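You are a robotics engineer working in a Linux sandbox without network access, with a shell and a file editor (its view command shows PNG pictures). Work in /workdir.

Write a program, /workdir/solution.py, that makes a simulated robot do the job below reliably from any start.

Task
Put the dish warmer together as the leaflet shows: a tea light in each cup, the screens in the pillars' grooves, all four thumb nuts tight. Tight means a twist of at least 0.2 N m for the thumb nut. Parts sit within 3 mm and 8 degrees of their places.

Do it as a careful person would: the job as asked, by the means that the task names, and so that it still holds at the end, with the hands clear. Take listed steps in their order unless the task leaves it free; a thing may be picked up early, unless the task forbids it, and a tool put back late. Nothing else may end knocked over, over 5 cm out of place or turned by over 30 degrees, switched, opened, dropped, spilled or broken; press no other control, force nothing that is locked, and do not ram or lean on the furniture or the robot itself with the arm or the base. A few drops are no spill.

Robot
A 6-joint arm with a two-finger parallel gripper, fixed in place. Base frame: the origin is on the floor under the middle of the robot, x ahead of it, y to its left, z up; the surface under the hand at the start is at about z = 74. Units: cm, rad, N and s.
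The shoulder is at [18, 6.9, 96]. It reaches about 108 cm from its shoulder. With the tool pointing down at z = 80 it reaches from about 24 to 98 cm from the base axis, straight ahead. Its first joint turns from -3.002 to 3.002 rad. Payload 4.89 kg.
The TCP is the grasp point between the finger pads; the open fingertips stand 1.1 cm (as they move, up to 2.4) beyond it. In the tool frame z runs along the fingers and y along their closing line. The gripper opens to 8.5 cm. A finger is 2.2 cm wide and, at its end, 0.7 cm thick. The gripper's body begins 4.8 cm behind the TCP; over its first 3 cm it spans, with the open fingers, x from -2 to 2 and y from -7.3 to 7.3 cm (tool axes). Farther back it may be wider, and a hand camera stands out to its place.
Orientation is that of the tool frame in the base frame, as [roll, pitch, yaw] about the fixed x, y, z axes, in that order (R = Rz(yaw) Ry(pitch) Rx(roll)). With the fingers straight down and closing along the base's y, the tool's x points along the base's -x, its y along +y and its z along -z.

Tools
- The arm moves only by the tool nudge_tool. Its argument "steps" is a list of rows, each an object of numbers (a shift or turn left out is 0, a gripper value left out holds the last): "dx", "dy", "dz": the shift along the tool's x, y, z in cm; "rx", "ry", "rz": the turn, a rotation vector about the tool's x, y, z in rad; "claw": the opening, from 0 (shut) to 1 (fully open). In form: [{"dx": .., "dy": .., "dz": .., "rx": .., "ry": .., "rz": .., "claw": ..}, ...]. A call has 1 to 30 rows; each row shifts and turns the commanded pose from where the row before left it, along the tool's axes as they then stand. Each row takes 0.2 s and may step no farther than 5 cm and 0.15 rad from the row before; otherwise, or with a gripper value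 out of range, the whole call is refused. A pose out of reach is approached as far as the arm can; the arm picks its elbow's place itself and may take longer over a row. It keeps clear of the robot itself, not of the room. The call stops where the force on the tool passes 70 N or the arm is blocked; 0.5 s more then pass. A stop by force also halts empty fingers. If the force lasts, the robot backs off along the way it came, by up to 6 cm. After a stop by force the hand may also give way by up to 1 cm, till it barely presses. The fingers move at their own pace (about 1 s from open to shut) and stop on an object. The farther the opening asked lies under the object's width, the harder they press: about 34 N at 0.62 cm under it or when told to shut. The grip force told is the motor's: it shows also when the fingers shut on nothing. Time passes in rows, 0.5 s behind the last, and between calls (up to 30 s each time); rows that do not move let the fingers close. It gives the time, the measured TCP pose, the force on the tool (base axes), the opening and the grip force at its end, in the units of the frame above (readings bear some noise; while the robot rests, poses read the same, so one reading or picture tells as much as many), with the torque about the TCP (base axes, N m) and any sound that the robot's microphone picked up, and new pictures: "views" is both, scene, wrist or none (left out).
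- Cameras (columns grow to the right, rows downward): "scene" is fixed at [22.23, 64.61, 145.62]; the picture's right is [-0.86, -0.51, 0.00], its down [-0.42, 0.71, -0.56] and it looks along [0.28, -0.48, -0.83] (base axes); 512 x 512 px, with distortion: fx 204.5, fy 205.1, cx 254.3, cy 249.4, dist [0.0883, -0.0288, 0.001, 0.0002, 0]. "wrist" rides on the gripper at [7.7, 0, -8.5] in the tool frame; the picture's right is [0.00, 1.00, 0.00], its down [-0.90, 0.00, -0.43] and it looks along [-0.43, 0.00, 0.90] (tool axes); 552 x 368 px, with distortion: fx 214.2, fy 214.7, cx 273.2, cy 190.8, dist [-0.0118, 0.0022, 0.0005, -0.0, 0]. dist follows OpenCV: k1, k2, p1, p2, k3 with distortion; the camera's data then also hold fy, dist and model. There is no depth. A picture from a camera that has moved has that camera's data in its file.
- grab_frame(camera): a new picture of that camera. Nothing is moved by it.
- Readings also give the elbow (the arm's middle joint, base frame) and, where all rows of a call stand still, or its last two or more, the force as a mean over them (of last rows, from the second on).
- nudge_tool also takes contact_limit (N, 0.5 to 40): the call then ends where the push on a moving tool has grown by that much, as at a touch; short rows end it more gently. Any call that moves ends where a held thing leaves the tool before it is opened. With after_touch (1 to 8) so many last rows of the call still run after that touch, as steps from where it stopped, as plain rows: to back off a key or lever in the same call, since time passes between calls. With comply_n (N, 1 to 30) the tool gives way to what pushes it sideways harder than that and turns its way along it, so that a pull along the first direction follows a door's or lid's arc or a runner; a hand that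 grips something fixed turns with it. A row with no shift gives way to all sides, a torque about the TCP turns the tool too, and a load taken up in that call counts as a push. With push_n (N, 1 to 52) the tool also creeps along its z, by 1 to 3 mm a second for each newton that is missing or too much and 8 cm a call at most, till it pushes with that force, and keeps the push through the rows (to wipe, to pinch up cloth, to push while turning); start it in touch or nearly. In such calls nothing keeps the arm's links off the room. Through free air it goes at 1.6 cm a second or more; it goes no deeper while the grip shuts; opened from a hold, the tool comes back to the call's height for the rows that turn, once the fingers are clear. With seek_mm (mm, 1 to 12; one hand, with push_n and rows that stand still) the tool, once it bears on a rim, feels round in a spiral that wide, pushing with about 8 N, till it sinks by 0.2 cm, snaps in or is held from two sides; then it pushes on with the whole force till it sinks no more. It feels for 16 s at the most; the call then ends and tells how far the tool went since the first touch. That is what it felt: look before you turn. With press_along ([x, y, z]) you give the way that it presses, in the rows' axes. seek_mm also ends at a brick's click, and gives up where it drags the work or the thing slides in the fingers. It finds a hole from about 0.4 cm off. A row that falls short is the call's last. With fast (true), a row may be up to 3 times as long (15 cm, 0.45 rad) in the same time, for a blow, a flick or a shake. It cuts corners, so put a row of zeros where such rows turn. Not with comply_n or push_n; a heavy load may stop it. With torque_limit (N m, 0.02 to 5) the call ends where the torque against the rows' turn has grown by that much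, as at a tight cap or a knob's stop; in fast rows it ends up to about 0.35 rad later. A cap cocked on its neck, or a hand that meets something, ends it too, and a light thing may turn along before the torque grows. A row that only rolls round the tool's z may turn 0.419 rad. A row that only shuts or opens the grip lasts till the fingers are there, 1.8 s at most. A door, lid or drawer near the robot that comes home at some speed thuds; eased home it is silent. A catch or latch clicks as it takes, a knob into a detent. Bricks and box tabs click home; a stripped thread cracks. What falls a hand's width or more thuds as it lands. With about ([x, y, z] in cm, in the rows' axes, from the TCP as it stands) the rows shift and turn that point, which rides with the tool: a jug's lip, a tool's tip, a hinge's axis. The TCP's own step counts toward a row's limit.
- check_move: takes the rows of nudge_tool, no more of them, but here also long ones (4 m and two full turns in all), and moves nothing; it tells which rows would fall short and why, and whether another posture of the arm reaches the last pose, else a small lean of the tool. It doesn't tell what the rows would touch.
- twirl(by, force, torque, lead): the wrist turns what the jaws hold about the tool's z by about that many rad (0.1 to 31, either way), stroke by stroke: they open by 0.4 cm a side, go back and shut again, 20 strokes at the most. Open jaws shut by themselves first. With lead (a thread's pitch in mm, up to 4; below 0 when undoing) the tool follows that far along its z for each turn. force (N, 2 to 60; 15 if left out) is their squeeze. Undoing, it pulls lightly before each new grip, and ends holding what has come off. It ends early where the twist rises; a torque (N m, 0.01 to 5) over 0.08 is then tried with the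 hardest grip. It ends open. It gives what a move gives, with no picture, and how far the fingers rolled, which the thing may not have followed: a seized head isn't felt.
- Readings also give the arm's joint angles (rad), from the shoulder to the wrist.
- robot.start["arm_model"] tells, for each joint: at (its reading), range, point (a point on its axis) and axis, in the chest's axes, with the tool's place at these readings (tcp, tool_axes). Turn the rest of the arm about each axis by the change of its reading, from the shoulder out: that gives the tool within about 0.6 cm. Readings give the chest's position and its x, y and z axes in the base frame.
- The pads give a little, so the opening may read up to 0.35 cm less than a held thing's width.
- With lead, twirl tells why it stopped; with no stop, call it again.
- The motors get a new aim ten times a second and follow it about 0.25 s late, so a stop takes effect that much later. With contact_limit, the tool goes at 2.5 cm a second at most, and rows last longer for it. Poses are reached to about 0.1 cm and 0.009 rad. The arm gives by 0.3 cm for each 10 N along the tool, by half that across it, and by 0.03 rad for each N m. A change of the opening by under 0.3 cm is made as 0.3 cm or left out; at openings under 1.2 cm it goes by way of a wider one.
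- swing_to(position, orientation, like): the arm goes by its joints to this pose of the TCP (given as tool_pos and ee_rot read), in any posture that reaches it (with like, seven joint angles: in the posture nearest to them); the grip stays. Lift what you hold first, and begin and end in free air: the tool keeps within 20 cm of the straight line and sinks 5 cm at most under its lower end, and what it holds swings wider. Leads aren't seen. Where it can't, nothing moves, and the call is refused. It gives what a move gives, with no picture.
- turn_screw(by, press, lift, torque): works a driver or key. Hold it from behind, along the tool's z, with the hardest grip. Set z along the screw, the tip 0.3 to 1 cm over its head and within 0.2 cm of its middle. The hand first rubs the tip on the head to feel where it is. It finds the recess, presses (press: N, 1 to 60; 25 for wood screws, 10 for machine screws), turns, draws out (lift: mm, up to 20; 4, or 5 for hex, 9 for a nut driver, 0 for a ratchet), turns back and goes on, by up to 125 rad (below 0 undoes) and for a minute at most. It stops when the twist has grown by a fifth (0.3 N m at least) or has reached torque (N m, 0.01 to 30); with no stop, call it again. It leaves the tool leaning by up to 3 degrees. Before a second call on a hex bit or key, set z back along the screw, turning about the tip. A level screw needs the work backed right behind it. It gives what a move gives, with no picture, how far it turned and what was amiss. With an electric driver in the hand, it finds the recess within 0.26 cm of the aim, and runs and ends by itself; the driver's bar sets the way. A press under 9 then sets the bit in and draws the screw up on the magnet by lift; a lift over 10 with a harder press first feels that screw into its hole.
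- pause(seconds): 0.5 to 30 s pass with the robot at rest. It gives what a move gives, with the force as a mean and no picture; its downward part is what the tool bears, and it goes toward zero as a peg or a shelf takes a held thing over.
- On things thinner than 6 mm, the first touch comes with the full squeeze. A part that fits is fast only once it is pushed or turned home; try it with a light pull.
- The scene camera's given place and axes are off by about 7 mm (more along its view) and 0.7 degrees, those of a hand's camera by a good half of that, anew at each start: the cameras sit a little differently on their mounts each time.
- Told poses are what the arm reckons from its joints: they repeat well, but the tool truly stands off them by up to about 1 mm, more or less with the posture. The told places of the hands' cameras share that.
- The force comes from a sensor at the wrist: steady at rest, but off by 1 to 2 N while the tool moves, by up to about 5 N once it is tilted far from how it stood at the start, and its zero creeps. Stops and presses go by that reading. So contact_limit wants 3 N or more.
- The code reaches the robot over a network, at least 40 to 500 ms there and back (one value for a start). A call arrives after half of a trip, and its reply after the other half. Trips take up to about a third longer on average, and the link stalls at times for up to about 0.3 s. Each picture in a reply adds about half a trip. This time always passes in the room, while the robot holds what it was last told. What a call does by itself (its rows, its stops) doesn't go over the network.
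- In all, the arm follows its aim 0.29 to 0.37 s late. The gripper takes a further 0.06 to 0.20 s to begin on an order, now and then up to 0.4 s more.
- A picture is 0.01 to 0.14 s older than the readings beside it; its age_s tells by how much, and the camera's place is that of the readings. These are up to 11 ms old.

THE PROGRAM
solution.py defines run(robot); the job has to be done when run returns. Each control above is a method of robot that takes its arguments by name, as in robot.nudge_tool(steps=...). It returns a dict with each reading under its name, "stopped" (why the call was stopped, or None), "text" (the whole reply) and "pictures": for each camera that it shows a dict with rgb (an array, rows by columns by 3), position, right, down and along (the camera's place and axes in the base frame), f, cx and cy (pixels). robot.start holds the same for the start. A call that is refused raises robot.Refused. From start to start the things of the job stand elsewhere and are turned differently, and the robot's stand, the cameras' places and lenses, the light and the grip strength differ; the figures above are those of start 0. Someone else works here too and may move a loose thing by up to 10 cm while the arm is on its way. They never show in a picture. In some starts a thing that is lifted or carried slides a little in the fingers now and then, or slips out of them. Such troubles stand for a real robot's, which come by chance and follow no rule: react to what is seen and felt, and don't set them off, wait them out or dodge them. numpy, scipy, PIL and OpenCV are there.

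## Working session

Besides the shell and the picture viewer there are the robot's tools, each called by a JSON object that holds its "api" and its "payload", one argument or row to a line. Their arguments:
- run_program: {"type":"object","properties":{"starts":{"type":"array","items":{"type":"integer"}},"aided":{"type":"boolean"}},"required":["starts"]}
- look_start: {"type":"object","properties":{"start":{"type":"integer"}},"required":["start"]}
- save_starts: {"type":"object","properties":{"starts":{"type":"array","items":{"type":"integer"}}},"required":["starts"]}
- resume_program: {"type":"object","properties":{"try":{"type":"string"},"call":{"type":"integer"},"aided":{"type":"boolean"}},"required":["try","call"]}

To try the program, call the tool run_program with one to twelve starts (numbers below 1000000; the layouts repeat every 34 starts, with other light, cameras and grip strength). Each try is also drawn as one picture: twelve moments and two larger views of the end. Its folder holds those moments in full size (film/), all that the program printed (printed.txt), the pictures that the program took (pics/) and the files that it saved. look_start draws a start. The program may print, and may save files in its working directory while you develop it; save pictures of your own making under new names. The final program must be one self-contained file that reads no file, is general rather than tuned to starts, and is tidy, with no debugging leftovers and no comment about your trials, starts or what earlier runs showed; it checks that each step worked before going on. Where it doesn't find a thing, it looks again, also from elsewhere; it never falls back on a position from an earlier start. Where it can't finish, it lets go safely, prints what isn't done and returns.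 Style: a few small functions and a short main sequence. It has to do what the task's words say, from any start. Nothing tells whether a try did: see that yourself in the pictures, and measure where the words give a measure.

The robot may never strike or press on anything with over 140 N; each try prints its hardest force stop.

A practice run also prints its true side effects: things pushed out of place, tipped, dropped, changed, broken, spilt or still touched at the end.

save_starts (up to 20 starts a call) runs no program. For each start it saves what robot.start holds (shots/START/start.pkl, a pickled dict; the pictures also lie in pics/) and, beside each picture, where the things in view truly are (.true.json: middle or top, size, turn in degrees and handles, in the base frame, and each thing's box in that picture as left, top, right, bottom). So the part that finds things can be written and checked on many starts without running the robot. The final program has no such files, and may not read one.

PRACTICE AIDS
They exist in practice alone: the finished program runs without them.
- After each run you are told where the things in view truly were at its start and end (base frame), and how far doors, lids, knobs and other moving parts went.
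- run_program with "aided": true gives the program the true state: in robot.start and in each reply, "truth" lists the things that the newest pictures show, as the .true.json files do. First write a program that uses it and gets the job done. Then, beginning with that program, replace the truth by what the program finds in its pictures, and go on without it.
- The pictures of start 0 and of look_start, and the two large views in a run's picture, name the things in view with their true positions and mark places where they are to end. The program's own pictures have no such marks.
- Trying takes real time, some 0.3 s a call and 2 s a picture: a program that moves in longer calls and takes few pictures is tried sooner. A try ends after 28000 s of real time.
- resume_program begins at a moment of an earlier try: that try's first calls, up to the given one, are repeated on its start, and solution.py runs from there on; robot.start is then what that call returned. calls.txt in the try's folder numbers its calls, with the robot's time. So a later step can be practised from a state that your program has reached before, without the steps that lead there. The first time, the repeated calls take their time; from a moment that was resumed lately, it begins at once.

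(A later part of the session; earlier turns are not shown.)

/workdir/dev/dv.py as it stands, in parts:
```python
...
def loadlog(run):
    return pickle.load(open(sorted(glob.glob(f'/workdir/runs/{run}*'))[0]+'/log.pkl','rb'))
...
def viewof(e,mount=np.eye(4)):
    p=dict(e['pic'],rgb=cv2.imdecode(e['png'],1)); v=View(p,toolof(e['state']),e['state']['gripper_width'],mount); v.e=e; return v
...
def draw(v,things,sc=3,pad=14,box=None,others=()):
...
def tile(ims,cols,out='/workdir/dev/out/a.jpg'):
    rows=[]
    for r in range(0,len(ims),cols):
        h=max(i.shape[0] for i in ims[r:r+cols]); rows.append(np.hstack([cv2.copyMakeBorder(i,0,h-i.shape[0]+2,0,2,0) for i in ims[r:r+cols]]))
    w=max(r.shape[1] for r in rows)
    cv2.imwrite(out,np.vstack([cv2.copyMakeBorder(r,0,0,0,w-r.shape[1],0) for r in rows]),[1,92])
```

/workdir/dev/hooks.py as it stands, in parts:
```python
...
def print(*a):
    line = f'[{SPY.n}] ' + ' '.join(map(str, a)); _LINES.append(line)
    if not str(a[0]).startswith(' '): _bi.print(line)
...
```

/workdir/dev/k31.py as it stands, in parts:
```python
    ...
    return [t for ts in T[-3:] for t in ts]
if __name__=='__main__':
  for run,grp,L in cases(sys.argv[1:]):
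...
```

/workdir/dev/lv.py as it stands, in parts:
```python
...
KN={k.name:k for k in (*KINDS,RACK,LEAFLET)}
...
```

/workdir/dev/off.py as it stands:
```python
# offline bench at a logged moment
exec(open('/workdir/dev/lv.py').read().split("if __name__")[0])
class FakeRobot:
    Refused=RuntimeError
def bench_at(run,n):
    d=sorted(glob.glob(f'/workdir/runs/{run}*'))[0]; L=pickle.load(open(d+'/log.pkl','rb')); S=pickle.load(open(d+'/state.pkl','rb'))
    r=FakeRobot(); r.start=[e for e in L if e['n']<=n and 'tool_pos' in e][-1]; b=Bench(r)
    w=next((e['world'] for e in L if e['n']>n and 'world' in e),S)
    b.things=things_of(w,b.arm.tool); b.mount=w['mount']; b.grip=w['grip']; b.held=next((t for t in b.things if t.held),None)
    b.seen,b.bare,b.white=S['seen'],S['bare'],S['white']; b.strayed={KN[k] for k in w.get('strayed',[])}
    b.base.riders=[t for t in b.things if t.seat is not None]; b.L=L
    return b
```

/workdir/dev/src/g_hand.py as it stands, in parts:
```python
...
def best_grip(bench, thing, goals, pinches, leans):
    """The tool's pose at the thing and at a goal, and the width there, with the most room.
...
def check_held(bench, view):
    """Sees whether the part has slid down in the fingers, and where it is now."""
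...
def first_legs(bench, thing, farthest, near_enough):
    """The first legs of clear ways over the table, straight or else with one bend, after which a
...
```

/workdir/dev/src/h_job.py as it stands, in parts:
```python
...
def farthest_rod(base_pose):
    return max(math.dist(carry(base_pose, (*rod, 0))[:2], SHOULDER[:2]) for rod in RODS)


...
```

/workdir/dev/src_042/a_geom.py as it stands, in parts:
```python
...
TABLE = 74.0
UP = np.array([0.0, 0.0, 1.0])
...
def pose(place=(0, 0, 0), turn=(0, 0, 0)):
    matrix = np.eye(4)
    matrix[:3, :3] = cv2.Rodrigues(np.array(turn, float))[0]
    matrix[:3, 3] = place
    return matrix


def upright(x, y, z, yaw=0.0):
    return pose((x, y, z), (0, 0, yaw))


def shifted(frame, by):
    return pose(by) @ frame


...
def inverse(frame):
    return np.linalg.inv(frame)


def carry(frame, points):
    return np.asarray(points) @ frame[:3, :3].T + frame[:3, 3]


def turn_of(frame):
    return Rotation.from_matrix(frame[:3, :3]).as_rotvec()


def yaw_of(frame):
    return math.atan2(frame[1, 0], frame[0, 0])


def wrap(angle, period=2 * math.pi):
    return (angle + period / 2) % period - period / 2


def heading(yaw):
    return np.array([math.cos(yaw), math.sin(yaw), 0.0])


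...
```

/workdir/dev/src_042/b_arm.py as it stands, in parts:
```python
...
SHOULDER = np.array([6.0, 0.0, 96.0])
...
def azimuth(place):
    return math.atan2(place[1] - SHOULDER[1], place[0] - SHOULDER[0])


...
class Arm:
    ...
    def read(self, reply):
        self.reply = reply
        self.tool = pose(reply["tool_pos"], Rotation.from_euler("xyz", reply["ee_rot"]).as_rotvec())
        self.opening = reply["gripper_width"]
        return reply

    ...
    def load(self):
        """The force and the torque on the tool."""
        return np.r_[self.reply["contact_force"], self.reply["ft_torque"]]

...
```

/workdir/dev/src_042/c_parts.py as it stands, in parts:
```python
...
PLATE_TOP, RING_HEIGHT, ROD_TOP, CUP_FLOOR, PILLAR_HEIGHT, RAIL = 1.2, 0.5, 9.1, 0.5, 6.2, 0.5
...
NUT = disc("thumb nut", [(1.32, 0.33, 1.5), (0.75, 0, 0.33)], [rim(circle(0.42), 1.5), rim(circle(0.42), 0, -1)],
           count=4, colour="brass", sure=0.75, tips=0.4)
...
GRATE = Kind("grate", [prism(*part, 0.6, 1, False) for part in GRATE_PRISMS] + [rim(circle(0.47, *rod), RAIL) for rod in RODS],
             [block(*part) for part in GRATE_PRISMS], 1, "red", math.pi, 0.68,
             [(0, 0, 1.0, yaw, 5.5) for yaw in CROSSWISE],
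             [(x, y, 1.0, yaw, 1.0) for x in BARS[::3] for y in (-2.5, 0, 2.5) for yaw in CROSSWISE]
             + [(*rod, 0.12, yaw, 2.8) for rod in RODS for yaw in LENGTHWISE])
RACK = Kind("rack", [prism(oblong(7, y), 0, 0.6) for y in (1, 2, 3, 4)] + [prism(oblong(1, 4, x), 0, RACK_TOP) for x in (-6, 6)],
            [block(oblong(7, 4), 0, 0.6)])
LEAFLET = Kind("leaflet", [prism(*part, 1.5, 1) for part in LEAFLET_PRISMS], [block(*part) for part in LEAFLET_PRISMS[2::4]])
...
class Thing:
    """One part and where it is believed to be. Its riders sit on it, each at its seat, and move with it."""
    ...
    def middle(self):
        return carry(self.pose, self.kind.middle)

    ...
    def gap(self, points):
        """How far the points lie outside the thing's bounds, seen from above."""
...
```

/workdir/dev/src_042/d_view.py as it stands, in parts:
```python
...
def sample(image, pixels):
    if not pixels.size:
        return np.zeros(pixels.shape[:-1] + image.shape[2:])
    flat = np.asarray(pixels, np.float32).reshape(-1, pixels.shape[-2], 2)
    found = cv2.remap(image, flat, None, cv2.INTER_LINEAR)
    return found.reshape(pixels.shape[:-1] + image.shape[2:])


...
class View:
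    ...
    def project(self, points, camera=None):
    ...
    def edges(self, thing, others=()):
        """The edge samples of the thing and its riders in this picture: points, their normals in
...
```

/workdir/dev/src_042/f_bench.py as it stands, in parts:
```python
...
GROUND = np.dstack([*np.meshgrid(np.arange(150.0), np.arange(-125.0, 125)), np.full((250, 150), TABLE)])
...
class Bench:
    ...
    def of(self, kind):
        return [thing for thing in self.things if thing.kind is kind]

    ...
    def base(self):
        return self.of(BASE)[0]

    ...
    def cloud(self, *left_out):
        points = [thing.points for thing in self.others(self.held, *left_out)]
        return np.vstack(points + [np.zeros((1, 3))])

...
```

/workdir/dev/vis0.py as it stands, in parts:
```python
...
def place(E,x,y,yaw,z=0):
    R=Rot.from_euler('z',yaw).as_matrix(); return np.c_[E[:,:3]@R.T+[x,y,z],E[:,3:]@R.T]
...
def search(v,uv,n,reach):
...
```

```bash
cd /workdir; cat > dev/t_drag.py <<'EOF'
exec(open('/workdir/dev/off.py').read())
import os
runs={}
for d in sorted(glob.glob('/workdir/runs/0*_start*')):
    if os.path.exists(d+'/state.pkl') and int(os.path.basename(d)[:3])>=20: runs.setdefault(int(d.split('start')[1])%34,[]).append(os.path.basename(d))
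rng=np.random.default_rng(0); N=int(sys.argv[1])
def sim(b,g):
    log=[]
    seat=upright(0,0,PLATE_TOP+PILLAR_HEIGHT); goals=[b.base.pose@seat@pose(turn=t*UP) for t in (0,math.pi)]
    for _ in range(5):
        if best_grip(b,g,goals,GRATE.pinches,(0,)): return True,log
        for leg in itertools.islice(first_legs(b,g,39,lambda place: math.dist(place[:2,3],SHOULDER[:2])<87),12):
            gr=best_grip(b,g,[shifted(g.pose,leg)],[*GRATE.pinches,*GRATE.handles],np.arange(-6,7)*math.pi/18)
            if gr: g.pose=shifted(g.pose,leg); log.append((leg[:2].round().tolist(),round(math.acos(-gr[0][2,2]),2))); break
            log.append('x')
        else: return False,log
    return False,log
for k in sorted(runs):
    for r in runs[k][::-1]:
        L=loadlog(r)
        es=[e for e in L if 'world' in e and sum(t[2] is not None for t in e['world']['things'])==12 and any(t[0]=='grate' and not t[3] for t in e['world']['things']) and any(t[0]=='rack' for t in e['world']['things'])]
        if es: break
    else: print(k,'none'); continue
    b=bench_at(r,es[0]['n']-1); g=b.of(GRATE)[0]; p0=g.pose; t=time.time()
    print(k,r,g.middle[:2].round(),sim(b,g),round(time.time()-t,1),flush=True)
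    for i in range(N):
        a=rng.uniform(0,6.28); g.pose=shifted(p0@pose(turn=rng.uniform(-.5,.5)*UP),rng.uniform(3,10)*heading(a))
        if g.gap(b.cloud(g)).min()<1: continue
        d=math.dist(g.middle[:2],SHOULDER[:2]); ok,log=sim(b,g)
        if not ok: print('    fail',round(d),log,flush=True)
EOF
python dev/t_drag.py 0
```

```text
0 022_start0 [50. 60.] (True, []) 0.0
1 022_start1 [ 99. -11.] (True, [([-7.0, 6.0], 0.0)]) 0.1
2 022_start2 [106.   3.] (True, [([-15.0, 3.0], 0.17)]) 0.1
3 020_start3 [112.  -1.] (True, [([-21.0, 4.0], 0.35)]) 0.1
4 none
5 none
6 021_start6 [108.  -7.] (True, [([-15.0, 18.0], 0.0)]) 0.1
7 022_start7 [106. -10.] (True, [([-14.0, 4.0], 0.0)]) 0.1
8 027_start8 [98. -2.] (True, [([-6.0, 0.0], 0.0)]) 0.1
9 022_start9 [95. -0.] (True, []) 0.0
10 026_start10 [62. 71.] (True, []) 0.0
11 022_start11 [89. -3.] (True, []) 0.0
12 none
13 028_start47 [103.   8.] (True, [([-12.0, -1.0], 0.0)]) 0.2
14 none
15 028_start49 [111. -10.] (True, [([-19.0, 10.0], 0.17)]) 0.1
16 none
17 028_start51 [104.  10.] (True, [([-13.0, 7.0], 0.35)]) 0.1
18 none
19 028_start53 [112.   2.] (True, [([-21.0, 4.0], 0.17)]) 0.1
20 028_start54 [96. -5.] (True, []) 0.0
21 028_start55 [74. 67.] (True, [([-9.0, -8.0], 0.0)]) 0.1
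22 028_start56 [62. 72.] (True, [([-4.0, -5.0], 0.0)]) 0.2
23 044_start57 [111.   0.] (True, [([-21.0, 21.0], 0.52)]) 0.1
24 044_start58 [105. -12.] (True, [([-14.0, 12.0], 0.0)]) 0.1
25 044_start59 [96. -2.] (True, []) 0.0
26 044_start60 [106.  -6.] (True, [([-13.0, 7.0], 0.17)]) 0.1
27 044_start61 [104.  13.] (True, [([-12.0, -2.0], 0.17)]) 0.1
28 044_start62 [109.  -1.] (True, [([-1.0, 3.0], 0.52), ([-19.0, 19.0], 0.35)]) 0.4
29 044_start63 [110. -17.] (True, [([-17.0, 17.0], 0.17)]) 0.1
30 044_start64 [108.  13.] (True, [([-19.0, 10.0], 0.35)]) 0.1
31 044_start65 [69. 69.] (True, [([-7.0, -5.0], 0.0)]) 0.1
32 044_start66 [96. -7.] (True, []) 0.0
```

```bash
cd /workdir; cat > dev/t_drag2.py <<'EOF'
exec(open('/workdir/dev/t_drag.py').read().split('for k in sorted(runs):')[0])
import json
b=bench_at('044_start62',233); bare0=b.bare.copy(); rack0=b.of(RACK)[0].pose.copy(); leaf0=b.of(LEAFLET)[0].pose.copy()
b.things=[t for t in b.things if t.kind is not NUT]
for k in range(34):
    T=json.load(open(f'/workdir/shots/{k}/pics/000_scene.true.json')); T=T if isinstance(T,list) else T['things']
    get=lambda n:[x for x in T if x['name']==n]
    if len(get('wind screen'))<2 or not get('top grate') or not get('warmer base'): print(k,'incomplete'); continue
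    P=lambda x:upright(*x['centre'][:2],TABLE,math.radians(x['yaw']))
    s=get('wind screen'); rack=upright(*np.mean([x['centre'][:2] for x in s],0),TABLE,math.radians(s[0]['yaw']))
    M=rack@inverse(upright(*rack0[:2,3],TABLE,wrap(yaw_of(rack0),math.pi)))
    src=carry(inverse(M),GROUND); b.bare=sample(bare0,src[...,:2]-GROUND[0,0,:2])
    b.of(RACK)[0].pose=rack; b.of(LEAFLET)[0].pose=M@leaf0; b.base.pose=P(get('warmer base')[0])
    while farthest_rod(b.base.pose)>89.3: b.base.pose=shifted(b.base.pose,-heading(azimuth(b.base.middle)))
    g=b.of(GRATE)[0]; p0=g.pose=P(get('top grate')[0])
    print(k,g.middle[:2].round(),sim(b,g),flush=True)
    for i in range(N):
        a=rng.uniform(0,6.28); g.pose=shifted(p0@pose(turn=rng.uniform(-.3,.3)*UP),rng.uniform(3,10)*heading(a))
        if g.gap(b.cloud(g)).min()<1: continue
        d=math.dist(g.middle[:2],SHOULDER[:2]); t=time.time(); ok,log=sim(b,g)
        if not ok: print('    fail',round(d),log[:5],round(time.time()-t),flush=True)
EOF
timeout 550 python dev/t_drag2.py 6
```

```text
0 [50. 60.] (True, [])
1 [ 99. -12.] (True, [([-7.0, 6.0], 0.0)])
2 [106.   2.] (True, [([-14.0, 5.0], 0.17)])
3 [111.  -2.] (True, [([-21.0, 4.0], 0.17)])
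    fail 113 ['x', 'x', 'x', 'x', 'x'] 0
4 [112.  -6.] (True, [([-21.0, 17.0], 0.17)])
5 [103. -12.] (True, [([-11.0, 10.0], 0.0)])
6 [108.  -7.] (True, [([-16.0, 18.0], 0.0)])
7 [106. -10.] (True, [([-14.0, 4.0], 0.0)])
8 [98. -3.] (True, [([-6.0, 0.0], 0.0)])
9 incomplete
10 [62. 71.] (True, [])
11 [89. -3.] (True, [])
12 [110.   1.] (True, [([-20.0, 13.0], 0.35)])
13 [103.   8.] (True, [([-12.0, -1.0], 0.0)])
14 [111.   9.] (True, [([-21.0, 12.0], 0.35)])
15 [111. -10.] (True, [([-18.0, 10.0], 0.17)])
16 [105.   3.] (True, [([-12.0, 2.0], 0.0)])
17 [104.  10.] (True, [([-13.0, 7.0], 0.35)])
18 [112.  -4.] (True, [([-19.0, 9.0], 0.17)])
19 [112.   2.] (True, [([-21.0, 4.0], 0.17)])
    fail 115 ['x', 'x', 'x', 'x', 'x'] 0
20 [96. -5.] (True, [])
21 [74. 67.] (True, [([-6.0, -6.0], 0.0)])
22 [62. 72.] (True, [])
23 [111.   1.] (True, [([-21.0, 21.0], 0.52)])
    fail 114 ['x', 'x', 'x', 'x', 'x'] 0
    fail 110 ['x', 'x', 'x', 'x', 'x'] 0
24 [105. -12.] (True, [([-16.0, 14.0], 0.0)])
25 [96. -2.] (True, [])
26 [106.  -6.] (True, [([-13.0, 7.0], 0.17)])
27 [104.  13.] (True, [([-15.0, -2.0], 0.17)])
28 [109.  -1.] (True, [([-1.0, 3.0], 0.35), ([-17.0, 17.0], 0.35)])
29 [110. -18.] (True, [([-17.0, 17.0], 0.17)])
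30 [109.  13.] (True, [([-21.0, 11.0], 0.35)])
31 [70. 69.] (True, [([-6.0, -7.0], 0.0)])
32 [96. -7.] (True, [])
33 [110.   2.] (True, [([-21.0, 21.0], 0.17)])
```

```bash
cd /workdir; cat dev/cl.py; grep -n "" runs/044_start66/lines.txt | sed -n '/\[33[0-9]\]/,$p' | cut -c1-160 | head -50; python dev/cl.py 044_start66 346 368 | cut -c1-230
```

```text
# cl.py run a b : calls in the base's frame
exec(open('/workdir/dev/off.py').read())
run,a,b=sys.argv[1],int(sys.argv[2]),int(sys.argv[3]); B=bench_at(run,a); I=inverse(B.base.pose)
for e in B.L:
    if a<=e['n']<=b and 'tool_pos' in e:
        T=I@toolof(e); print(e['n'],e['stack'][-2:],len(e['kw'].get('steps',[])),T[:3,3].round(2),'z',T[:3,2].round(2),'y',T[:3,1].round(2),'F',(I[:3,:3]@e['contact_force']).round(1),e['gripper_width'],(e.get('stopped') or '')[:40])
132:[339]     held [-0.07  0.03  0.14] [-0.    -0.034 -0.   ] [0.87 0.78] at [-0.18  0.05  2.98]
133:[339]     base [-0.02 -0.01] -0.0009 [0.83 0.8 ]
134:[340]     held [-0.02  0.02 -0.01] [-0. -0.  0.] [0.79 0.81] at [-0.19  0.06  2.96]
135:[340]     base [ 0.01 -0.  ] -0.0003 [0.78 0.56]
136:[343]     lower thumb nut 0.4 -> 1.0 True [0.4, 1.0, 1.6] [-0.17, 0.04, 0.0]
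137:[346]     lower thumb nut 0.4 -> 0.97 True [0.4, 1.1, 1.9] [-0.19, 0.0, 0.0]
138:[349]     lower thumb nut 0.4 -> 0.96 True [0.9, 1.0, 1.6] [-0.18, 0.1, 0.02]
139:[352]     lower thumb nut 0.4 -> 0.91 True [0.8, 1.2, 1.5] [-0.18, 0.04, -0.01]
140:[355]     lower thumb nut 0.4 -> 0.48 False [-0.5, 2.3, 2.1] [-0.14, -0.03, -0.01]
141:[355] Trouble: the thumb nut does not meet the thread.
142:[357] Trouble: stopped in row 1: the held thing left the tool; the commanded pose is now the measured one.
143:[361] DROP thumb nut put_down tool [ 57.4 -44.9  88.1] from [ 69.1 -43.8] on base [-11.4  -5.6  14.1] []
144:[363]     base [-0.02  0.09] -0.0052 [0.83 1.  ]
145:[371]     held [0.05 0.03 0.01] [ 0.    -0.001 -0.   ] [0.84 0.78] at [0.08 0.06 2.86]
146:[371]     base [ 0.01 -0.02] -0.0004 [0.85 0.81]
147:[372]     held [-0.04 -0.04 -0.01] [ 0.    -0.001 -0.   ] [0.83 0.76] at [0.04 0.02 2.85]
148:[372]     base [-0.01  0.01] 0.0 [0.79 0.55]
149:[375]     lower thumb nut 0.4 -> 0.72 True [-0.2, 1.3, 2.8] [-0.24, 0.05, -0.01]
150:[381]     base [ 0.03 -0.01] 0.0009 [0.82 0.84]
151:[381]   seat thumb nut True [ 0.   -0.02  0.11] [-0.008 -0.01  -0.   ] 0.92
152:[381] The dish warmer is put together.
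346 ['lower', 'lower'] 2 [-11.37  -5.31  11.84] z [ 0.03  0.02 -1.  ] y [ 0.5  -0.86 -0.  ] F [1.1 0.5 1.9] 2.67 stopped in row 2: the force on the tool 
347 ['lower', 'lower'] 1 [-11.37  -5.32  12.57] z [ 0.03  0.02 -1.  ] y [ 0.5  -0.86 -0.  ] F [ 1.8  0.3 -0.4] 2.67 
348 ['lower', 'lower'] 1 [-11.49  -5.29  12.61] z [ 0.03  0.02 -1.  ] y [ 0.5  -0.86 -0.  ] F [1.1 0.7 0.3] 2.67 
349 ['lower', 'lower'] 2 [-11.55  -5.29  11.83] z [ 0.03  0.02 -1.  ] y [ 0.5  -0.86 -0.  ] F [1.3 0.1 1.6] 2.67 stopped in row 2: the force on the tool 
350 ['lower', 'lower'] 1 [-11.56  -5.3   12.61] z [ 0.03  0.02 -1.  ] y [ 0.5  -0.86 -0.  ] F [1.  1.3 0.2] 2.67 
351 ['lower', 'lower'] 1 [-11.39  -5.44  12.55] z [ 0.03  0.02 -1.  ] y [ 0.5  -0.86 -0.  ] F [0.6 0.6 0.8] 2.67 
352 ['lower', 'lower'] 2 [-11.37  -5.39  11.78] z [ 0.03  0.02 -1.  ] y [ 0.5  -0.86 -0.  ] F [1.4 0.3 1.5] 2.64 stopped in row 2: the force on the tool 
353 ['lower', 'lower'] 1 [-11.33  -5.5   12.6 ] z [ 0.03  0.02 -1.  ] y [ 0.5  -0.86 -0.  ] F [1.6 1.  0.6] 2.64 
354 ['lower', 'lower'] 1 [-11.56  -5.51  12.58] z [ 0.03  0.02 -1.  ] y [ 0.5  -0.86 -0.  ] F [1.1 1.  1.1] 2.64 
355 ['lower', 'lower'] 2 [-11.55  -5.49  11.35] z [ 0.03  0.02 -1.  ] y [ 0.5  -0.86 -0.  ] F [1.3 2.  2.1] 2.6 
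356 ['free_hand', 'put_back'] 1 [-11.56  -5.49  14.06] z [ 0.03  0.02 -1.  ] y [ 0.5  -0.86 -0.  ] F [ 1.5  1.  -0.3] 2.6 
357 ['put_back', 'put_down'] 12 [-11.38  -5.58  14.07] z [ 0.03  0.02 -1.  ] y [ 0.52 -0.85 -0.  ] F [0.7 1.1 0.7] 0.0 stopped in row 1: the held thing left th
358 ['free_hand', 'free_hand'] 0 [-11.38  -5.58  14.07] z [ 0.03  0.02 -1.  ] y [ 0.53 -0.85 -0.  ] F [0.7 1.1 0.6] 0.0 
359 ['free_hand', 'let_go'] 2 [-11.38  -5.58  14.07] z [ 0.03  0.02 -1.  ] y [ 0.53 -0.85 -0.  ] F [0.9 1.3 0.8] 1.08 
360 ['free_hand', 'let_go'] 6 [-11.57  -5.74  21.07] z [ 0.03  0.02 -1.  ] y [ 0.53 -0.85 -0.  ] F [1.1 0.7 0.4] 1.08 
362 ['look_again', 'look_below'] 3 [-14.15  -7.3   20.01] z [ 0.  0. -1.] y [ 0.53 -0.85 -0.  ] F [1.5 0.8 1.4] 8.53 
363 ['recover', 'look_again'] 12 [ 0.69 -2.88 26.96] z [ 0. -0. -1.] y [0.97 0.24 0.  ] F [0.8 0.2 0.6] 8.53 
364 ['take_one', 'take'] 6 [ -6.18 -20.42  13.19] z [-0.  0. -1.] y [ 1.   -0.01 -0.  ] F [1.7 1.1 1. ] 4.4 
365 ['take_one', 'take'] 3 [ -6.01 -20.45   9.79] z [ 0.  0. -1.] y [ 1.   -0.01  0.  ] F [1.  0.8 1.7] 4.4 
366 ['take_one', 'take'] 1 [ -6.01 -20.45   9.8 ] z [ 0. -0. -1.] y [ 1.   -0.01  0.  ] F [0.9 0.9 1.9] 4.4 
367 ['take_one', 'take'] 5 [ -6.05 -20.43   2.85] z [ 0. -0. -1.] y [ 1.   -0.01  0.  ] F [1.6 0.5 1.3] 4.4 
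368 ['take', 'shut_on'] 2 [ -6.05 -20.43   2.85] z [ 0. -0. -1.] y [ 1.   -0.01  0.  ] F [1.4 0.8 1.7] 2.64 
```

```bash
cd /workdir; python dev/lv.py 044_start66 4 1.2 130,60,430,330 347-366
```

```text
(no output)
```

View /workdir/dev/out/a.jpg

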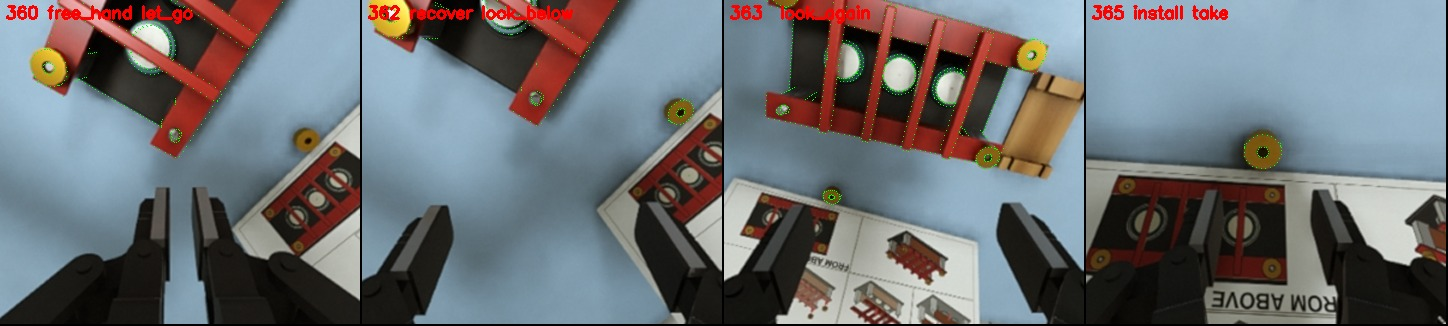

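```bash
cd /workdir; cat > dev/slides.py <<'EOF'
import glob,re,sys,numpy as np
for d in sorted(sum((glob.glob(f'/workdir/runs/{r}_*') for r in sys.argv[1:]),[])):
    L=open(d+'/lines.txt').read().split('\n')
    for i,l in enumerate(L):
        m=re.match(r'\[(\d+)\]\s+held \[(.*?)\] \[(.*?)\] \[(.*?)\] at \[(.*?)\]',l)
        if m:
            v=np.array(m[2].split(),float); r=np.array(m[3].split(),float)
            if abs(v[2])>0.07 or abs(r).max()>0.02:
                nxt=[]
                for k in L[i+1:i+40]:
                    if 'lower' in k: nxt.append(re.search(r'lower (\D+) (\S+) -> (\S+)',k).group(1,3))
                    if 'seat' in k or 'Trouble' in k: end=k[:80]; break
                print(d[-7:],m[1],v,r,nxt[0][0] if nxt else '',[x[1] for x in nxt],end)
EOF
python dev/slides.py 028 044 022 021 020 2>&1 | cut -c1-220
```

```text
_start1 92 [-0.02  0.01  0.24] [0.    0.005 0.   ] tea light ['0.6'] [99]   seat tea light [-0.12  0.13 -0.02] [0.018 0.028 0.   ] 1.0
_start3 25 [-0.13  0.02  0.13] [-0.    -0.036 -0.   ] cup ['-0.04', '-0.13'] [32]   seat cup [-0.06 -0.   -0.04] [ 0.004 -0.034  0.   ] 0.99
_start4 135 [-0.06  0.02  0.17] [ 0.    -0.015 -0.   ] tea light ['0.41'] [142]   seat tea light [-0.08  0.07  0.03] [0.024 0.02  0.   ] 1.0
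_start1 33 [ 0.02 -0.01  0.07] [-0.    -0.027  0.   ] cup ['0.17', '-0.03'] [41]   seat cup [ 0.02  0.06 -0.01] [ 0.007 -0.032 -0.   ] 1.0
_start1 66 [-0.11 -0.03 -0.09] [ 0.    -0.034  0.   ] cup ['0.09', '0.09'] [74]   seat cup [-0.06 -0.07  0.  ] [-0.024  0.026 -0.   ] 1.0
_start2 291 [ 0.05 -0.01  1.06] [ 0. -0. -0.]  [] [291] Trouble: the thumb nut does not show in the fingers.
_start2 293 [ 0.09 -0.02  0.81] [-0.    -0.004 -0.   ]  [] [293] Trouble: the thumb nut does not show in the fingers.
_start2 295 [0.08 0.01 0.58] [ 0.    -0.001  0.   ]  [] [295] Trouble: the thumb nut does not show in the fingers.
_start5 225 [-1.89  0.    0.69] [ 0.    -0.     0.001] screen ['5.35'] [229] Trouble: the screen does not meet the pillars.
_start5 226 [-0.15 -0.04  0.12] [-0.     0.     0.001] screen ['5.35'] [229] Trouble: the screen does not meet the pillars.
_start8 31 [-0.07 -0.01  0.09] [ 0.    -0.046 -0.   ] cup ['0.02', '-0.11'] [38]   seat cup [-0.03  0.01  0.02] [-0.014 -0.019 -0.   ] 1.0
_start8 47 [-0.16  0.02  0.11] [ 0.    -0.056 -0.   ] cup ['0.08', '-0.06'] [54]   seat cup [ 0.05  0.04 -0.  ] [-0.016  0.004  0.   ] 1.0
_start8 63 [-0.06  0.04  0.42] [-0.     0.023 -0.   ] cup ['-0.05', '-0.23'] [70]   seat cup [-0.07  0.01  0.01] [ 0.004 -0.017 -0.   ] 1.0
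_start8 285 [ 0.02 -0.    0.4 ] [-0.    -0.001  0.002] grate ['0.89', '0.03'] [294]   seat grate [ 0.08 -0.03  0.04] [-0.004 -0.001 -0.001] 0.74
_start0 77 [-0.03  0.01  0.36] [-0.     0.029  0.   ] cup ['0.08', '0.01'] [85]   seat cup True [-0.    0.02  0.11] [ 0.002  0.008 -0.   ] 1.0
_start1 31 [ 0.1  -0.03  0.09] [ 0.    -0.029 -0.   ] cup ['-0.01', '-0.05'] [39]   seat cup True [-0.06  0.01  0.04] [ 0.01 -0.02 -0.  ] 1.0
_start1 47 [-0.12 -0.    0.36] [-0.     0.006 -0.   ] cup ['0.01', '0.01'] [55]   seat cup True [-0.03  0.03  0.01] [-0.024  0.022  0.   ] 0.99
_start1 79 [-0.03  0.    0.26] [-0.     0.004  0.   ] tea light ['0.54'] [86]   seat tea light True [-0.04  0.13 -0.04] [0.016 0.03  0.   ] 1.0
_start1 188 [ 0.28 -0.03  0.15] [0.    0.016 0.002] pillar ['8.08', '8.06', '8.03', '8.05', '8.02', '8.01', '8.02', '7.97', '7.98', '7.97', '7.94', '7.93', '7.1', '0.07'] [231]   seat pillar True [-0.05  0.   -0.05] [ 0.
start10 106 [-0.11 -0.03  0.26] [-0.    -0.022  0.   ] tea light ['0.32'] [112]   seat tea light True [-0.05  0.02  0.03] [ 0.011  0.034 -0.   ] 1.0
_start2 114 [-0.08  0.02  0.22] [-0.    -0.027 -0.   ] tea light ['0.35'] [120]   seat tea light True [-0.01  0.06  0.  ] [ 0.024 -0.015 -0.   ] 1.0
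_start5 133 [-0.08 -0.03  0.19] [ 0.    -0.007  0.   ] tea light ['0.57'] [140]   seat tea light True [-0.04  0.1   0.06] [0.031 0.023 0.   ] 1.0
_start5 217 [-0.13  0.03  0.42] [ 0.    -0.04   0.005] pillar ['7.75', '7.09', '-0.14'] [228]   seat pillar True [ 0.01 -0.01  0.07] [0.006 0.001 0.003] 0.86
_start7 87 [ 0.   -0.05  0.13] [-0. -0.  0.] tea light ['0.41'] [94]   seat tea light True [ 0.06 -0.03 -0.03] [ 0.023 -0.027  0.   ] 1.0
_start8 47 [-0.12  0.02  0.44] [ 0.     0.016 -0.   ] cup ['-0.02', '-0.41'] [54]   seat cup True [ 0.07  0.05 -0.01] [-0.023  0.003 -0.   ] 1.0
_start8 63 [-0.14  0.01  0.14] [ 0.    -0.047  0.   ] cup ['0.1', '0.09'] [70]   seat cup True [-0.02 -0.01  0.04] [ 0.001 -0.017  0.   ] 1.0
_start9 28 [-0.09 -0.09  0.25] [ 0.    -0.026  0.   ] cup ['0.0', '-0.04'] [36]   seat cup True [ 0.07  0.   -0.02] [ 0.013 -0.036 -0.   ] 1.0
_start9 110 [ 0.01 -0.02  0.15] [-0.  0.  0.] tea light ['0.42'] [117]   seat tea light True [-0.07  0.01 -0.01] [0.026 0.02  0.   ] 1.0
_start9 140 [-0.06 -0.02  0.33] [ 0.    -0.012  0.002] pillar ['7.95', '7.08', '0.06'] [150]   seat pillar True [-0.05 -0.05 -0.08] [-0.015 -0.004  0.002] 0.64
_start9 158 [-0.2  -0.    0.51] [-0.    -0.056  0.001] pillar ['7.15', '2.72', '-0.05'] [168]   seat pillar True [ 0.01 -0.07 -0.01] [-0.003 -0.003  0.011] 0.8
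_start9 264 [ 0.05 -0.05  0.32] [-0.     0.004 -0.001] grate ['1.59', '1.81', '0.89', '0.03'] [285]   seat grate True [-0.03 -0.08  0.03] [ 0.002  0.003 -0.001] 0.82
start47 82 [-0.08  0.06  0.29] [ 0.     0.001 -0.   ] tea light ['0.63'] [89]   seat tea light True [ 0.02 -0.02 -0.01] [ 0.021  0.03  -0.   ] 0.98
start47 122 [ 0.03 -0.17  0.12] [ 0.    -0.032  0.   ] tea light ['0.39'] [129]   seat tea light True [-0.    0.07  0.05] [0.019 0.02  0.   ] 1.0
start47 154 [-0.09 -0.08  0.19] [-0.    -0.041 -0.002] pillar ['7.09', '-0.04'] [162]   seat pillar True [-0.08  0.07  0.01] [ 0.005  0.008 -0.006] 0.8
start47 359 [-0.07  0.12  0.11] [ 0.    -0.034 -0.001] thumb nut ['1.09', '1.09', '0.61'] [375]   seat thumb nut True [ 0.04 -0.01  0.07] [ 0.01  -0.013  0.   ] 0.91
start48 60 [-0.11  0.05  0.16] [ 0.    -0.053 -0.   ] cup ['-0.05', '-0.09'] [67]   seat cup True [-0.04  0.04  0.05] [-0.016  0.002 -0.   ] 1.0
start49 43 [-0.05  0.04  0.15] [-0.    -0.048 -0.   ] cup ['-0.04', '-0.08'] [50]   seat cup True [-0.05  0.02  0.02] [-0.014 -0.016 -0.   ] 1.0
start49 75 [-0.15 -0.    0.36] [0.    0.005 0.   ] tea light ['0.42'] [81]   seat tea light True [-0.15  0.14 -0.03] [0.016 0.024 0.   ] 1.0
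start49 114 [-0.12  0.01  0.24] [ 0.    -0.029 -0.   ] tea light ['0.61'] [121]   seat tea light True [ 0.06 -0.07  0.03] [ 0.021 -0.002  0.   ] 1.0
start50 104 [-0.12  0.09 -0.03] [-0.    -0.022 -0.001] tea light ['0.5'] [111]   seat tea light True [ 0.06 -0.03  0.06] [ 0.007 -0.036  0.   ] 1.0
start50 149 [-0.11 -0.01  0.39] [ 0.    -0.014 -0.004] pillar ['7.1', '-0.04'] [157]   seat pillar True [-0.12  0.02 -0.03] [-0.009  0.019 -0.009] 0.75
start52 25 [ 0.03 -0.03  0.11] [-0.    -0.031  0.   ] cup ['-0.01', '-0.06'] [33]   seat cup True [ 0.01  0.03 -0.02] [-0.001 -0.03  -0.   ] 1.0
start52 58 [-0.1  -0.03  0.37] [-0.     0.012  0.   ] cup ['0.02', '-0.36'] [65]   seat cup True [0.01 0.08 0.02] [-0.015  0.008 -0.   ] 1.0
start53 202 [-0.03 -0.01  0.15] [-0.    -0.007 -0.004] pillar ['7.9', '7.89', '7.07', '0.01'] [216]   seat pillar True [ 0.06 -0.01  0.02] [-0.003 -0.004  0.013] 0.74
start54 130 [ 0.05 -0.11  0.33] [-0.     0.021  0.002] pillar ['7.04', '-0.09'] [138]   seat pillar True [-0.01  0.06 -0.1 ] [0.01  0.003 0.001] 0.77
start54 164 [-0.15 -0.09  0.51] [ 0.   -0.01 -0.  ] pillar ['7.74', '7.74', '7.72', '7.72', '7.1', '-0.17'] [185]   seat pillar True [-0.06  0.06  0.  ] [0.004 0.002 0.012] 0.89
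start55 25 [ 0.05 -0.    0.07] [ 0.    -0.026  0.   ] cup ['0.02', '-0.02'] [33]   seat cup True [-0.06  0.03  0.02] [ 0.023 -0.002 -0.   ] 1.0
start55 83 [-0.09 -0.01  0.28] [-0.     0.002  0.   ] tea light ['0.69'] [90]   seat tea light True [-0.11 -0.1   0.  ] [-0.012  0.039  0.   ] 1.0
start55 373 [-0.04 -0.01  0.1 ] [-0.    -0.027 -0.   ] thumb nut ['1.09', '1.07', '1.07', '1.03', '0.61'] [395]   seat thumb nut True [ 0.06 -0.02  0.09] [ 0.021 -0.009 -0.   ] 0.91
start55 403 [-0.1   0.02  0.1 ] [ 0.    -0.038  0.   ] thumb nut ['0.88', '1.09', '0.64'] [419]   seat thumb nut True [-0.01 -0.05  0.15] [-0.001 -0.009  0.   ] 0.92
start56 72 [-0.03  0.1   0.1 ] [-0.    -0.024 -0.   ] cup ['0.2', '-0.0'] [80]   seat cup True [-0.04  0.04  0.03] [-0.022 -0.007  0.   ] 1.0
start56 134 [-0.1   0.    0.36] [-0.     0.008  0.001] pillar ['7.03', '1.51', '-0.12'] [143]   seat pillar True [-0.14 -0.03  0.02] [-0.01   0.015  0.005] 0.8
start58 107 [-0.13 -0.01  0.51] [-0.    -0.021  0.   ] tea light ['0.34'] [114]   seat tea light True [-0.06  0.    0.01] [-0.002  0.028 -0.   ] 1.0
start60 25 [-0.06 -0.06  0.29] [ 0.    -0.034 -0.   ] cup ['-0.02', '-0.04'] [33]   seat cup True [ 0.01  0.06 -0.01] [ 0.013 -0.025 -0.   ] 1.0
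start60 88 [-0.08  0.01  0.16] [ 0.    -0.003  0.   ] tea light ['0.34'] [95]   seat tea light True [-0.07  0.15 -0.01] [ 0.035  0.002 -0.   ] 1.0
start61 117 [-0.07 -0.01  0.25] [ 0.    -0.028  0.   ] tea light ['0.39'] [125]   seat tea light True [ 0.01  0.   -0.02] [-0.024 -0.008  0.   ] 1.0
start61 186 [0.07 0.08 0.27] [-0.     0.011  0.003] pillar ['7.84', '7.11', '-0.04'] [197]   seat pillar True [-0.09 -0.03 -0.03] [ 0.     0.007 -0.   ] 0.75
start62 25 [-0.11 -0.02  0.24] [ 0.    -0.027 -0.   ] cup ['0.03', '-0.06'] [33]   seat cup True [ 0.02 -0.01 -0.02] [ 0.001 -0.024 -0.   ] 1.0
start62 57 [-0.03  0.09  0.11] [ 0.    -0.021 -0.   ] cup ['-0.07', '-0.09'] [65]   seat cup True [ 0.04  0.02 -0.01] [-0.023  0.005  0.   ] 1.0
start62 88 [ 0.01 -0.03  0.16] [ 0.    -0.003 -0.   ] tea light ['0.51'] [95]   seat tea light True [-0.04 -0.03 -0.03] [ 0.029  0.013 -0.   ] 1.0
start63 24 [0.01 0.05 0.12] [-0.    -0.028 -0.   ] cup ['0.16', '-0.1'] [32]   seat cup True [-0.03  0.04 -0.06] [ 0.021 -0.033  0.   ] 1.0
start65 73 [-0.06  0.03  0.45] [ 0.    -0.002 -0.   ] tea light ['0.38'] [80]   seat tea light True [-0.11 -0.18  0.04] [-0.045  0.014  0.   ] 1.0
start65 173 [-0.08  0.07  0.31] [-0.    -0.014  0.007] pillar ['7.11', '2.12', '-0.15'] [182]   seat pillar True [ 0.03 -0.03  0.02] [-0.001  0.003  0.006] 0.86
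start66 29 [ 0.01 -0.03  0.09] [-0.    -0.027  0.   ] cup ['-0.01', '-0.08'] [37]   seat cup True [-0.05 -0.01 -0.01] [ 0.016 -0.021  0.   ] 1.0
start66 77 [-0.06 -0.03  0.29] [0.    0.007 0.   ] tea light ['0.49'] [84]   seat tea light True [-0.13  0.04 -0.05] [0.03  0.022 0.   ] 1.0
start66 311 [-0.04 -0.04  0.13] [ 0.    -0.021 -0.   ] thumb nut ['1.05', '0.95', '0.53'] [327]   seat thumb nut True [-0.02 -0.06  0.03] [-0.021  0.005  0.   ] 0.89
start66 339 [-0.07  0.03  0.14] [-0.    -0.034 -0.   ] thumb nut ['1.0', '0.97', '0.96', '0.91', '0.48'] [355] Trouble: the thumb nut does not meet the thread.
```

```bash
cd /workdir; python dev/lv.py 044_start66 3 3.2 210,120,350,250 335-341; python - <<'EOF'
import cv2
a=cv2.imread('/workdir/dev/out/a.jpg'); print(a.shape)
EOF
sed -n '124,135p' runs/044_start66/lines.txt
```

```text
(418, 1350, 3)
[311]     base [-0.01 -0.03] 0.0002 [0.76 0.6 ]
[312]     held [-0.04 -0.03 -0.02] [ 0. -0. -0.] [0.86 0.79] at [-0.02 -0.01  2.98]
[312]     base [-0.01  0.01] -0.0015 [0.82 0.54]
[315]     lower thumb nut 0.4 -> 1.05 True [0.5, 2.1, 2.0] [-0.28, 0.01, -0.02]
[318]     lower thumb nut 0.4 -> 0.95 True [-0.2, 0.3, 0.5] [-0.02, -0.03, -0.01]
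[321]     lower thumb nut 0.4 -> 0.53 True [1.5, 0.9, 1.5] [-0.23, 0.17, -0.02]
[327]     base [0.01 0.  ] 0.0008 [0.8  0.51]
[327]   seat thumb nut True [-0.02 -0.06  0.03] [-0.021  0.005  0.   ] 0.89
[339]     held [-0.07  0.03  0.14] [-0.    -0.034 -0.   ] [0.87 0.78] at [-0.18  0.05  2.98]
[339]     base [-0.02 -0.01] -0.0009 [0.83 0.8 ]
[340]     held [-0.02  0.02 -0.01] [-0. -0.  0.] [0.79 0.81] at [-0.19  0.06  2.96]
[340]     base [ 0.01 -0.  ] -0.0003 [0.78 0.56]
```

View /workdir/dev/out/a.jpg

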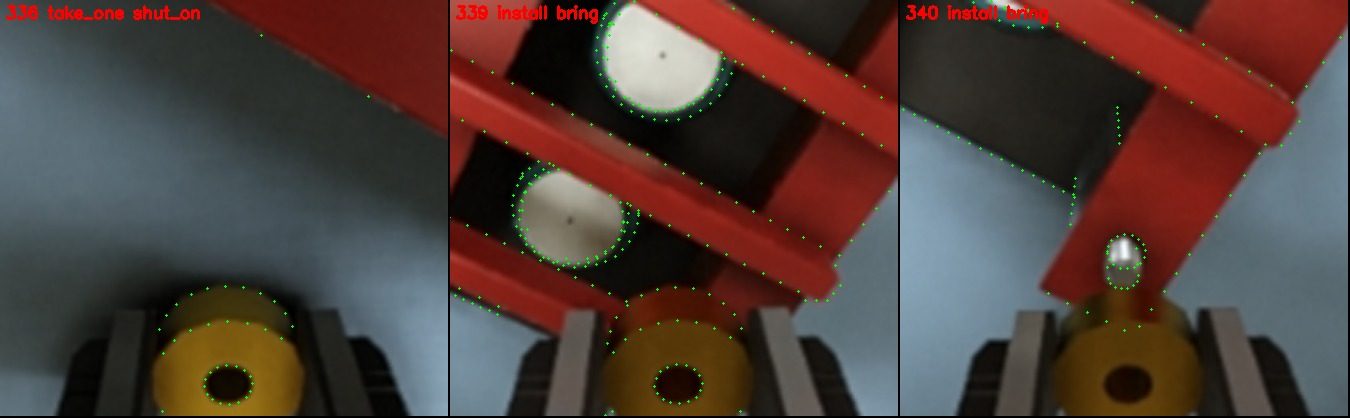

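```bash
cd /workdir; cat > dev/t_slide.py <<'EOF'
exec(open('/workdir/dev/off.py').read())
import os
class B: pass
def events(runs):
    for d in sorted(sum((glob.glob(f'/workdir/runs/{r}_*') for r in runs),[])):
        L=pickle.load(open(d+'/log.pkl','rb')); P=[e for e in L if 'png' in e and 'world' in e]
        for i,e in enumerate(P[:-1]):
            w=e['world']; h=[t for t in w['things'] if t[3]]
            if h and 'bring' in e['stack'] and 'shut_on' in P[i-1]['stack'] and h[0][0]!='screen':
                yield os.path.basename(d),P[i-1],e,KN[h[0][0]],w
def patch(v,pts):
    return sample(v.light**0.45,v.project(pts))
if __name__=='__main__':
  for name,e0,e,kind,w in events(sys.argv[1:]):
    v=viewof(e,w['mount']); b=B(); b.arm=B(); b.arm.opening=e['state']['gripper_width']; b.held=t=Thing(kind,v.tool@w['grip']); t.held=True; b.grip=w['grip'].copy()
    before=t.pose.copy(); pts=carry(inverse(before),v.edges(t)[0])
    try: check_held(b,v)
    except Trouble: print('trouble')
    mv=np.linalg.norm(v.project(carry(t.pose,pts))-v.project(carry(before,pts)),axis=1)
    d=b.grip[:3,3]-w['grip'][:3,3]; r=turn_of(b.grip@inverse(w['grip']))
    if abs(d[2])>0.05 or abs(r).max()>0.015:
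        tr=[x for x in e.get('truth') or [] if NAMES.get(x['name']) is kind]; s=''
        if tr:
            x=min(tr,key=lambda x:math.dist(x['centre'],t.middle)); s=f"true {carry(inverse(v.tool),x['centre'])-carry(w['grip'],kind.middle)} tilt {x.get('tilt')}"
        print(name,e['n'],kind.name,d.round(2),r.round(3),'px',mv.mean().round(1),mv.max().round(1),s)
EOF
timeout 570 python dev/t_slide.py 022 044 028 | cut -c1-200
```

```text
028_start47 82 tea light [-0.08  0.06  0.29] [ 0.     0.001 -0.   ] px 2.1 2.9 
028_start47 122 tea light [ 0.03 -0.17  0.12] [ 0.    -0.032  0.   ] px 3.7 4.7 
028_start47 154 pillar [-0.09 -0.08  0.19] [-0.    -0.041 -0.002] px 3.7 6.7 
028_start47 292 grate [-0.06  0.05 -0.06] [-0.    -0.004  0.002] px 1.7 2.5 
028_start47 359 thumb nut [-0.07  0.12  0.11] [ 0.    -0.034 -0.001] px 2.3 2.7 
028_start49 114 tea light [-0.12  0.01  0.24] [ 0.    -0.029 -0.   ] px 1.3 1.8 
028_start50 104 tea light [-0.12  0.09 -0.03] [-0.    -0.022 -0.001] px 2.5 2.8 
028_start50 149 pillar [-0.11 -0.01  0.39] [ 0.    -0.014 -0.004] px 3.8 6.3 
028_start52 25 cup [ 0.03 -0.03  0.11] [-0.    -0.031  0.   ] px 2.3 3.1 
028_start53 202 pillar [-0.03 -0.01  0.15] [-0.    -0.007 -0.004] px 2.1 2.8 
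028_start54 130 pillar [ 0.05 -0.11  0.33] [-0.     0.021  0.002] px 2.9 4.3 
028_start54 164 pillar [-0.15 -0.09  0.51] [ 0.   -0.01 -0.  ] px 4.3 5.9 
028_start55 25 cup [ 0.05 -0.    0.07] [ 0.    -0.026  0.   ] px 1.9 2.7 
028_start55 83 tea light [-0.09 -0.01  0.28] [-0.     0.002  0.   ] px 1.7 2.5 
028_start55 373 thumb nut [-0.04 -0.01  0.1 ] [-0.    -0.027 -0.   ] px 1.0 1.4 
028_start55 403 thumb nut [-0.1   0.02  0.1 ] [ 0.    -0.038  0.   ] px 0.7 1.1 
028_start56 72 cup [-0.03  0.1   0.1 ] [-0.    -0.024 -0.   ] px 2.3 3.0 
044_start58 107 tea light [-0.13 -0.01  0.51] [-0.    -0.021  0.   ] px 3.5 4.5 
044_start60 25 cup [-0.06 -0.06  0.29] [ 0.    -0.034 -0.   ] px 3.1 4.0 
044_start60 57 cup [-0.1  -0.02 -0.05] [-0.   -0.02  0.  ] px 1.7 2.1 
044_start60 88 tea light [-0.08  0.01  0.16] [ 0.    -0.003  0.   ] px 0.6 1.0 
044_start61 117 tea light [-0.07 -0.01  0.25] [ 0.    -0.028  0.   ] px 2.0 2.7 
044_start61 186 pillar [0.07 0.08 0.27] [-0.     0.011  0.003] px 3.2 4.5 
044_start62 25 cup [-0.11 -0.02  0.24] [ 0.    -0.027 -0.   ] px 1.6 2.2 
044_start62 57 cup [-0.03  0.09  0.11] [ 0.    -0.021 -0.   ] px 2.0 2.7 
044_start62 88 tea light [ 0.01 -0.03  0.16] [ 0.    -0.003 -0.   ] px 2.0 2.4 
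044_start62 167 pillar [-0.13 -0.06 -0.07] [ 0.    -0.008 -0.004] px 2.5 2.8 
044_start63 24 cup [0.01 0.05 0.12] [-0.    -0.028 -0.   ] px 1.9 2.6 
044_start64 60 cup [-0.1   0.11 -0.05] [-0.    -0.015 -0.   ] px 2.7 2.8 
044_start65 73 tea light [-0.06  0.03  0.45] [ 0.    -0.002 -0.   ] px 3.5 4.7 
044_start65 173 pillar [-0.08  0.07  0.31] [-0.    -0.014  0.007] px 3.0 4.8 
044_start66 29 cup [ 0.01 -0.03  0.09] [-0.    -0.027  0.   ] px 1.7 2.4 
044_start66 77 tea light [-0.06 -0.03  0.29] [0.    0.007 0.   ] px 2.1 3.0 
044_start66 311 thumb nut [-0.04 -0.04  0.13] [ 0.    -0.021 -0.   ] px 1.4 1.7 
044_start66 339 thumb nut [-0.07  0.03  0.14] [-0.    -0.034 -0.   ] px 1.2 1.7 
```

```bash
cd /workdir; cat > /tmp/p2.py <<'EOF'
__name__='x'
exec(open('/workdir/dev/t_slide.py').read())
want={('028_start47',359),('028_start55',373),('028_start55',403),('044_start66',311),('044_start66',339),('044_start58',107),('044_start60',25),('028_start54',164),('044_start62',25),('044_start63',24)}
ims=[]
for name,e0,e,kind,w in events(['028_start4[7]','028_start5[45]','044_start6[0236]','044_start58']) if 0 else events(['028','044']):
    if (name,e['n']) in want:
        for x in (e0,e):
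            v=viewof(x,w['mount']); t=Thing(kind,v.tool@w['grip']); t.held=True
            c=v.project(t.middle).astype(int); r=42 if kind is not NUT else 30
            im=draw(v,[t],sc=300/(2*r),box=(c[0]-r,c[1]-r,c[0]+r,c[1]+r)); cv2.putText(im,f'{name[-2:]} {x["n"]}',(4,16),0,.5,(255,255,255),1); ims.append(im)
tile(ims,6)
EOF
python /tmp/p2.py
```

```text
(no output)
```

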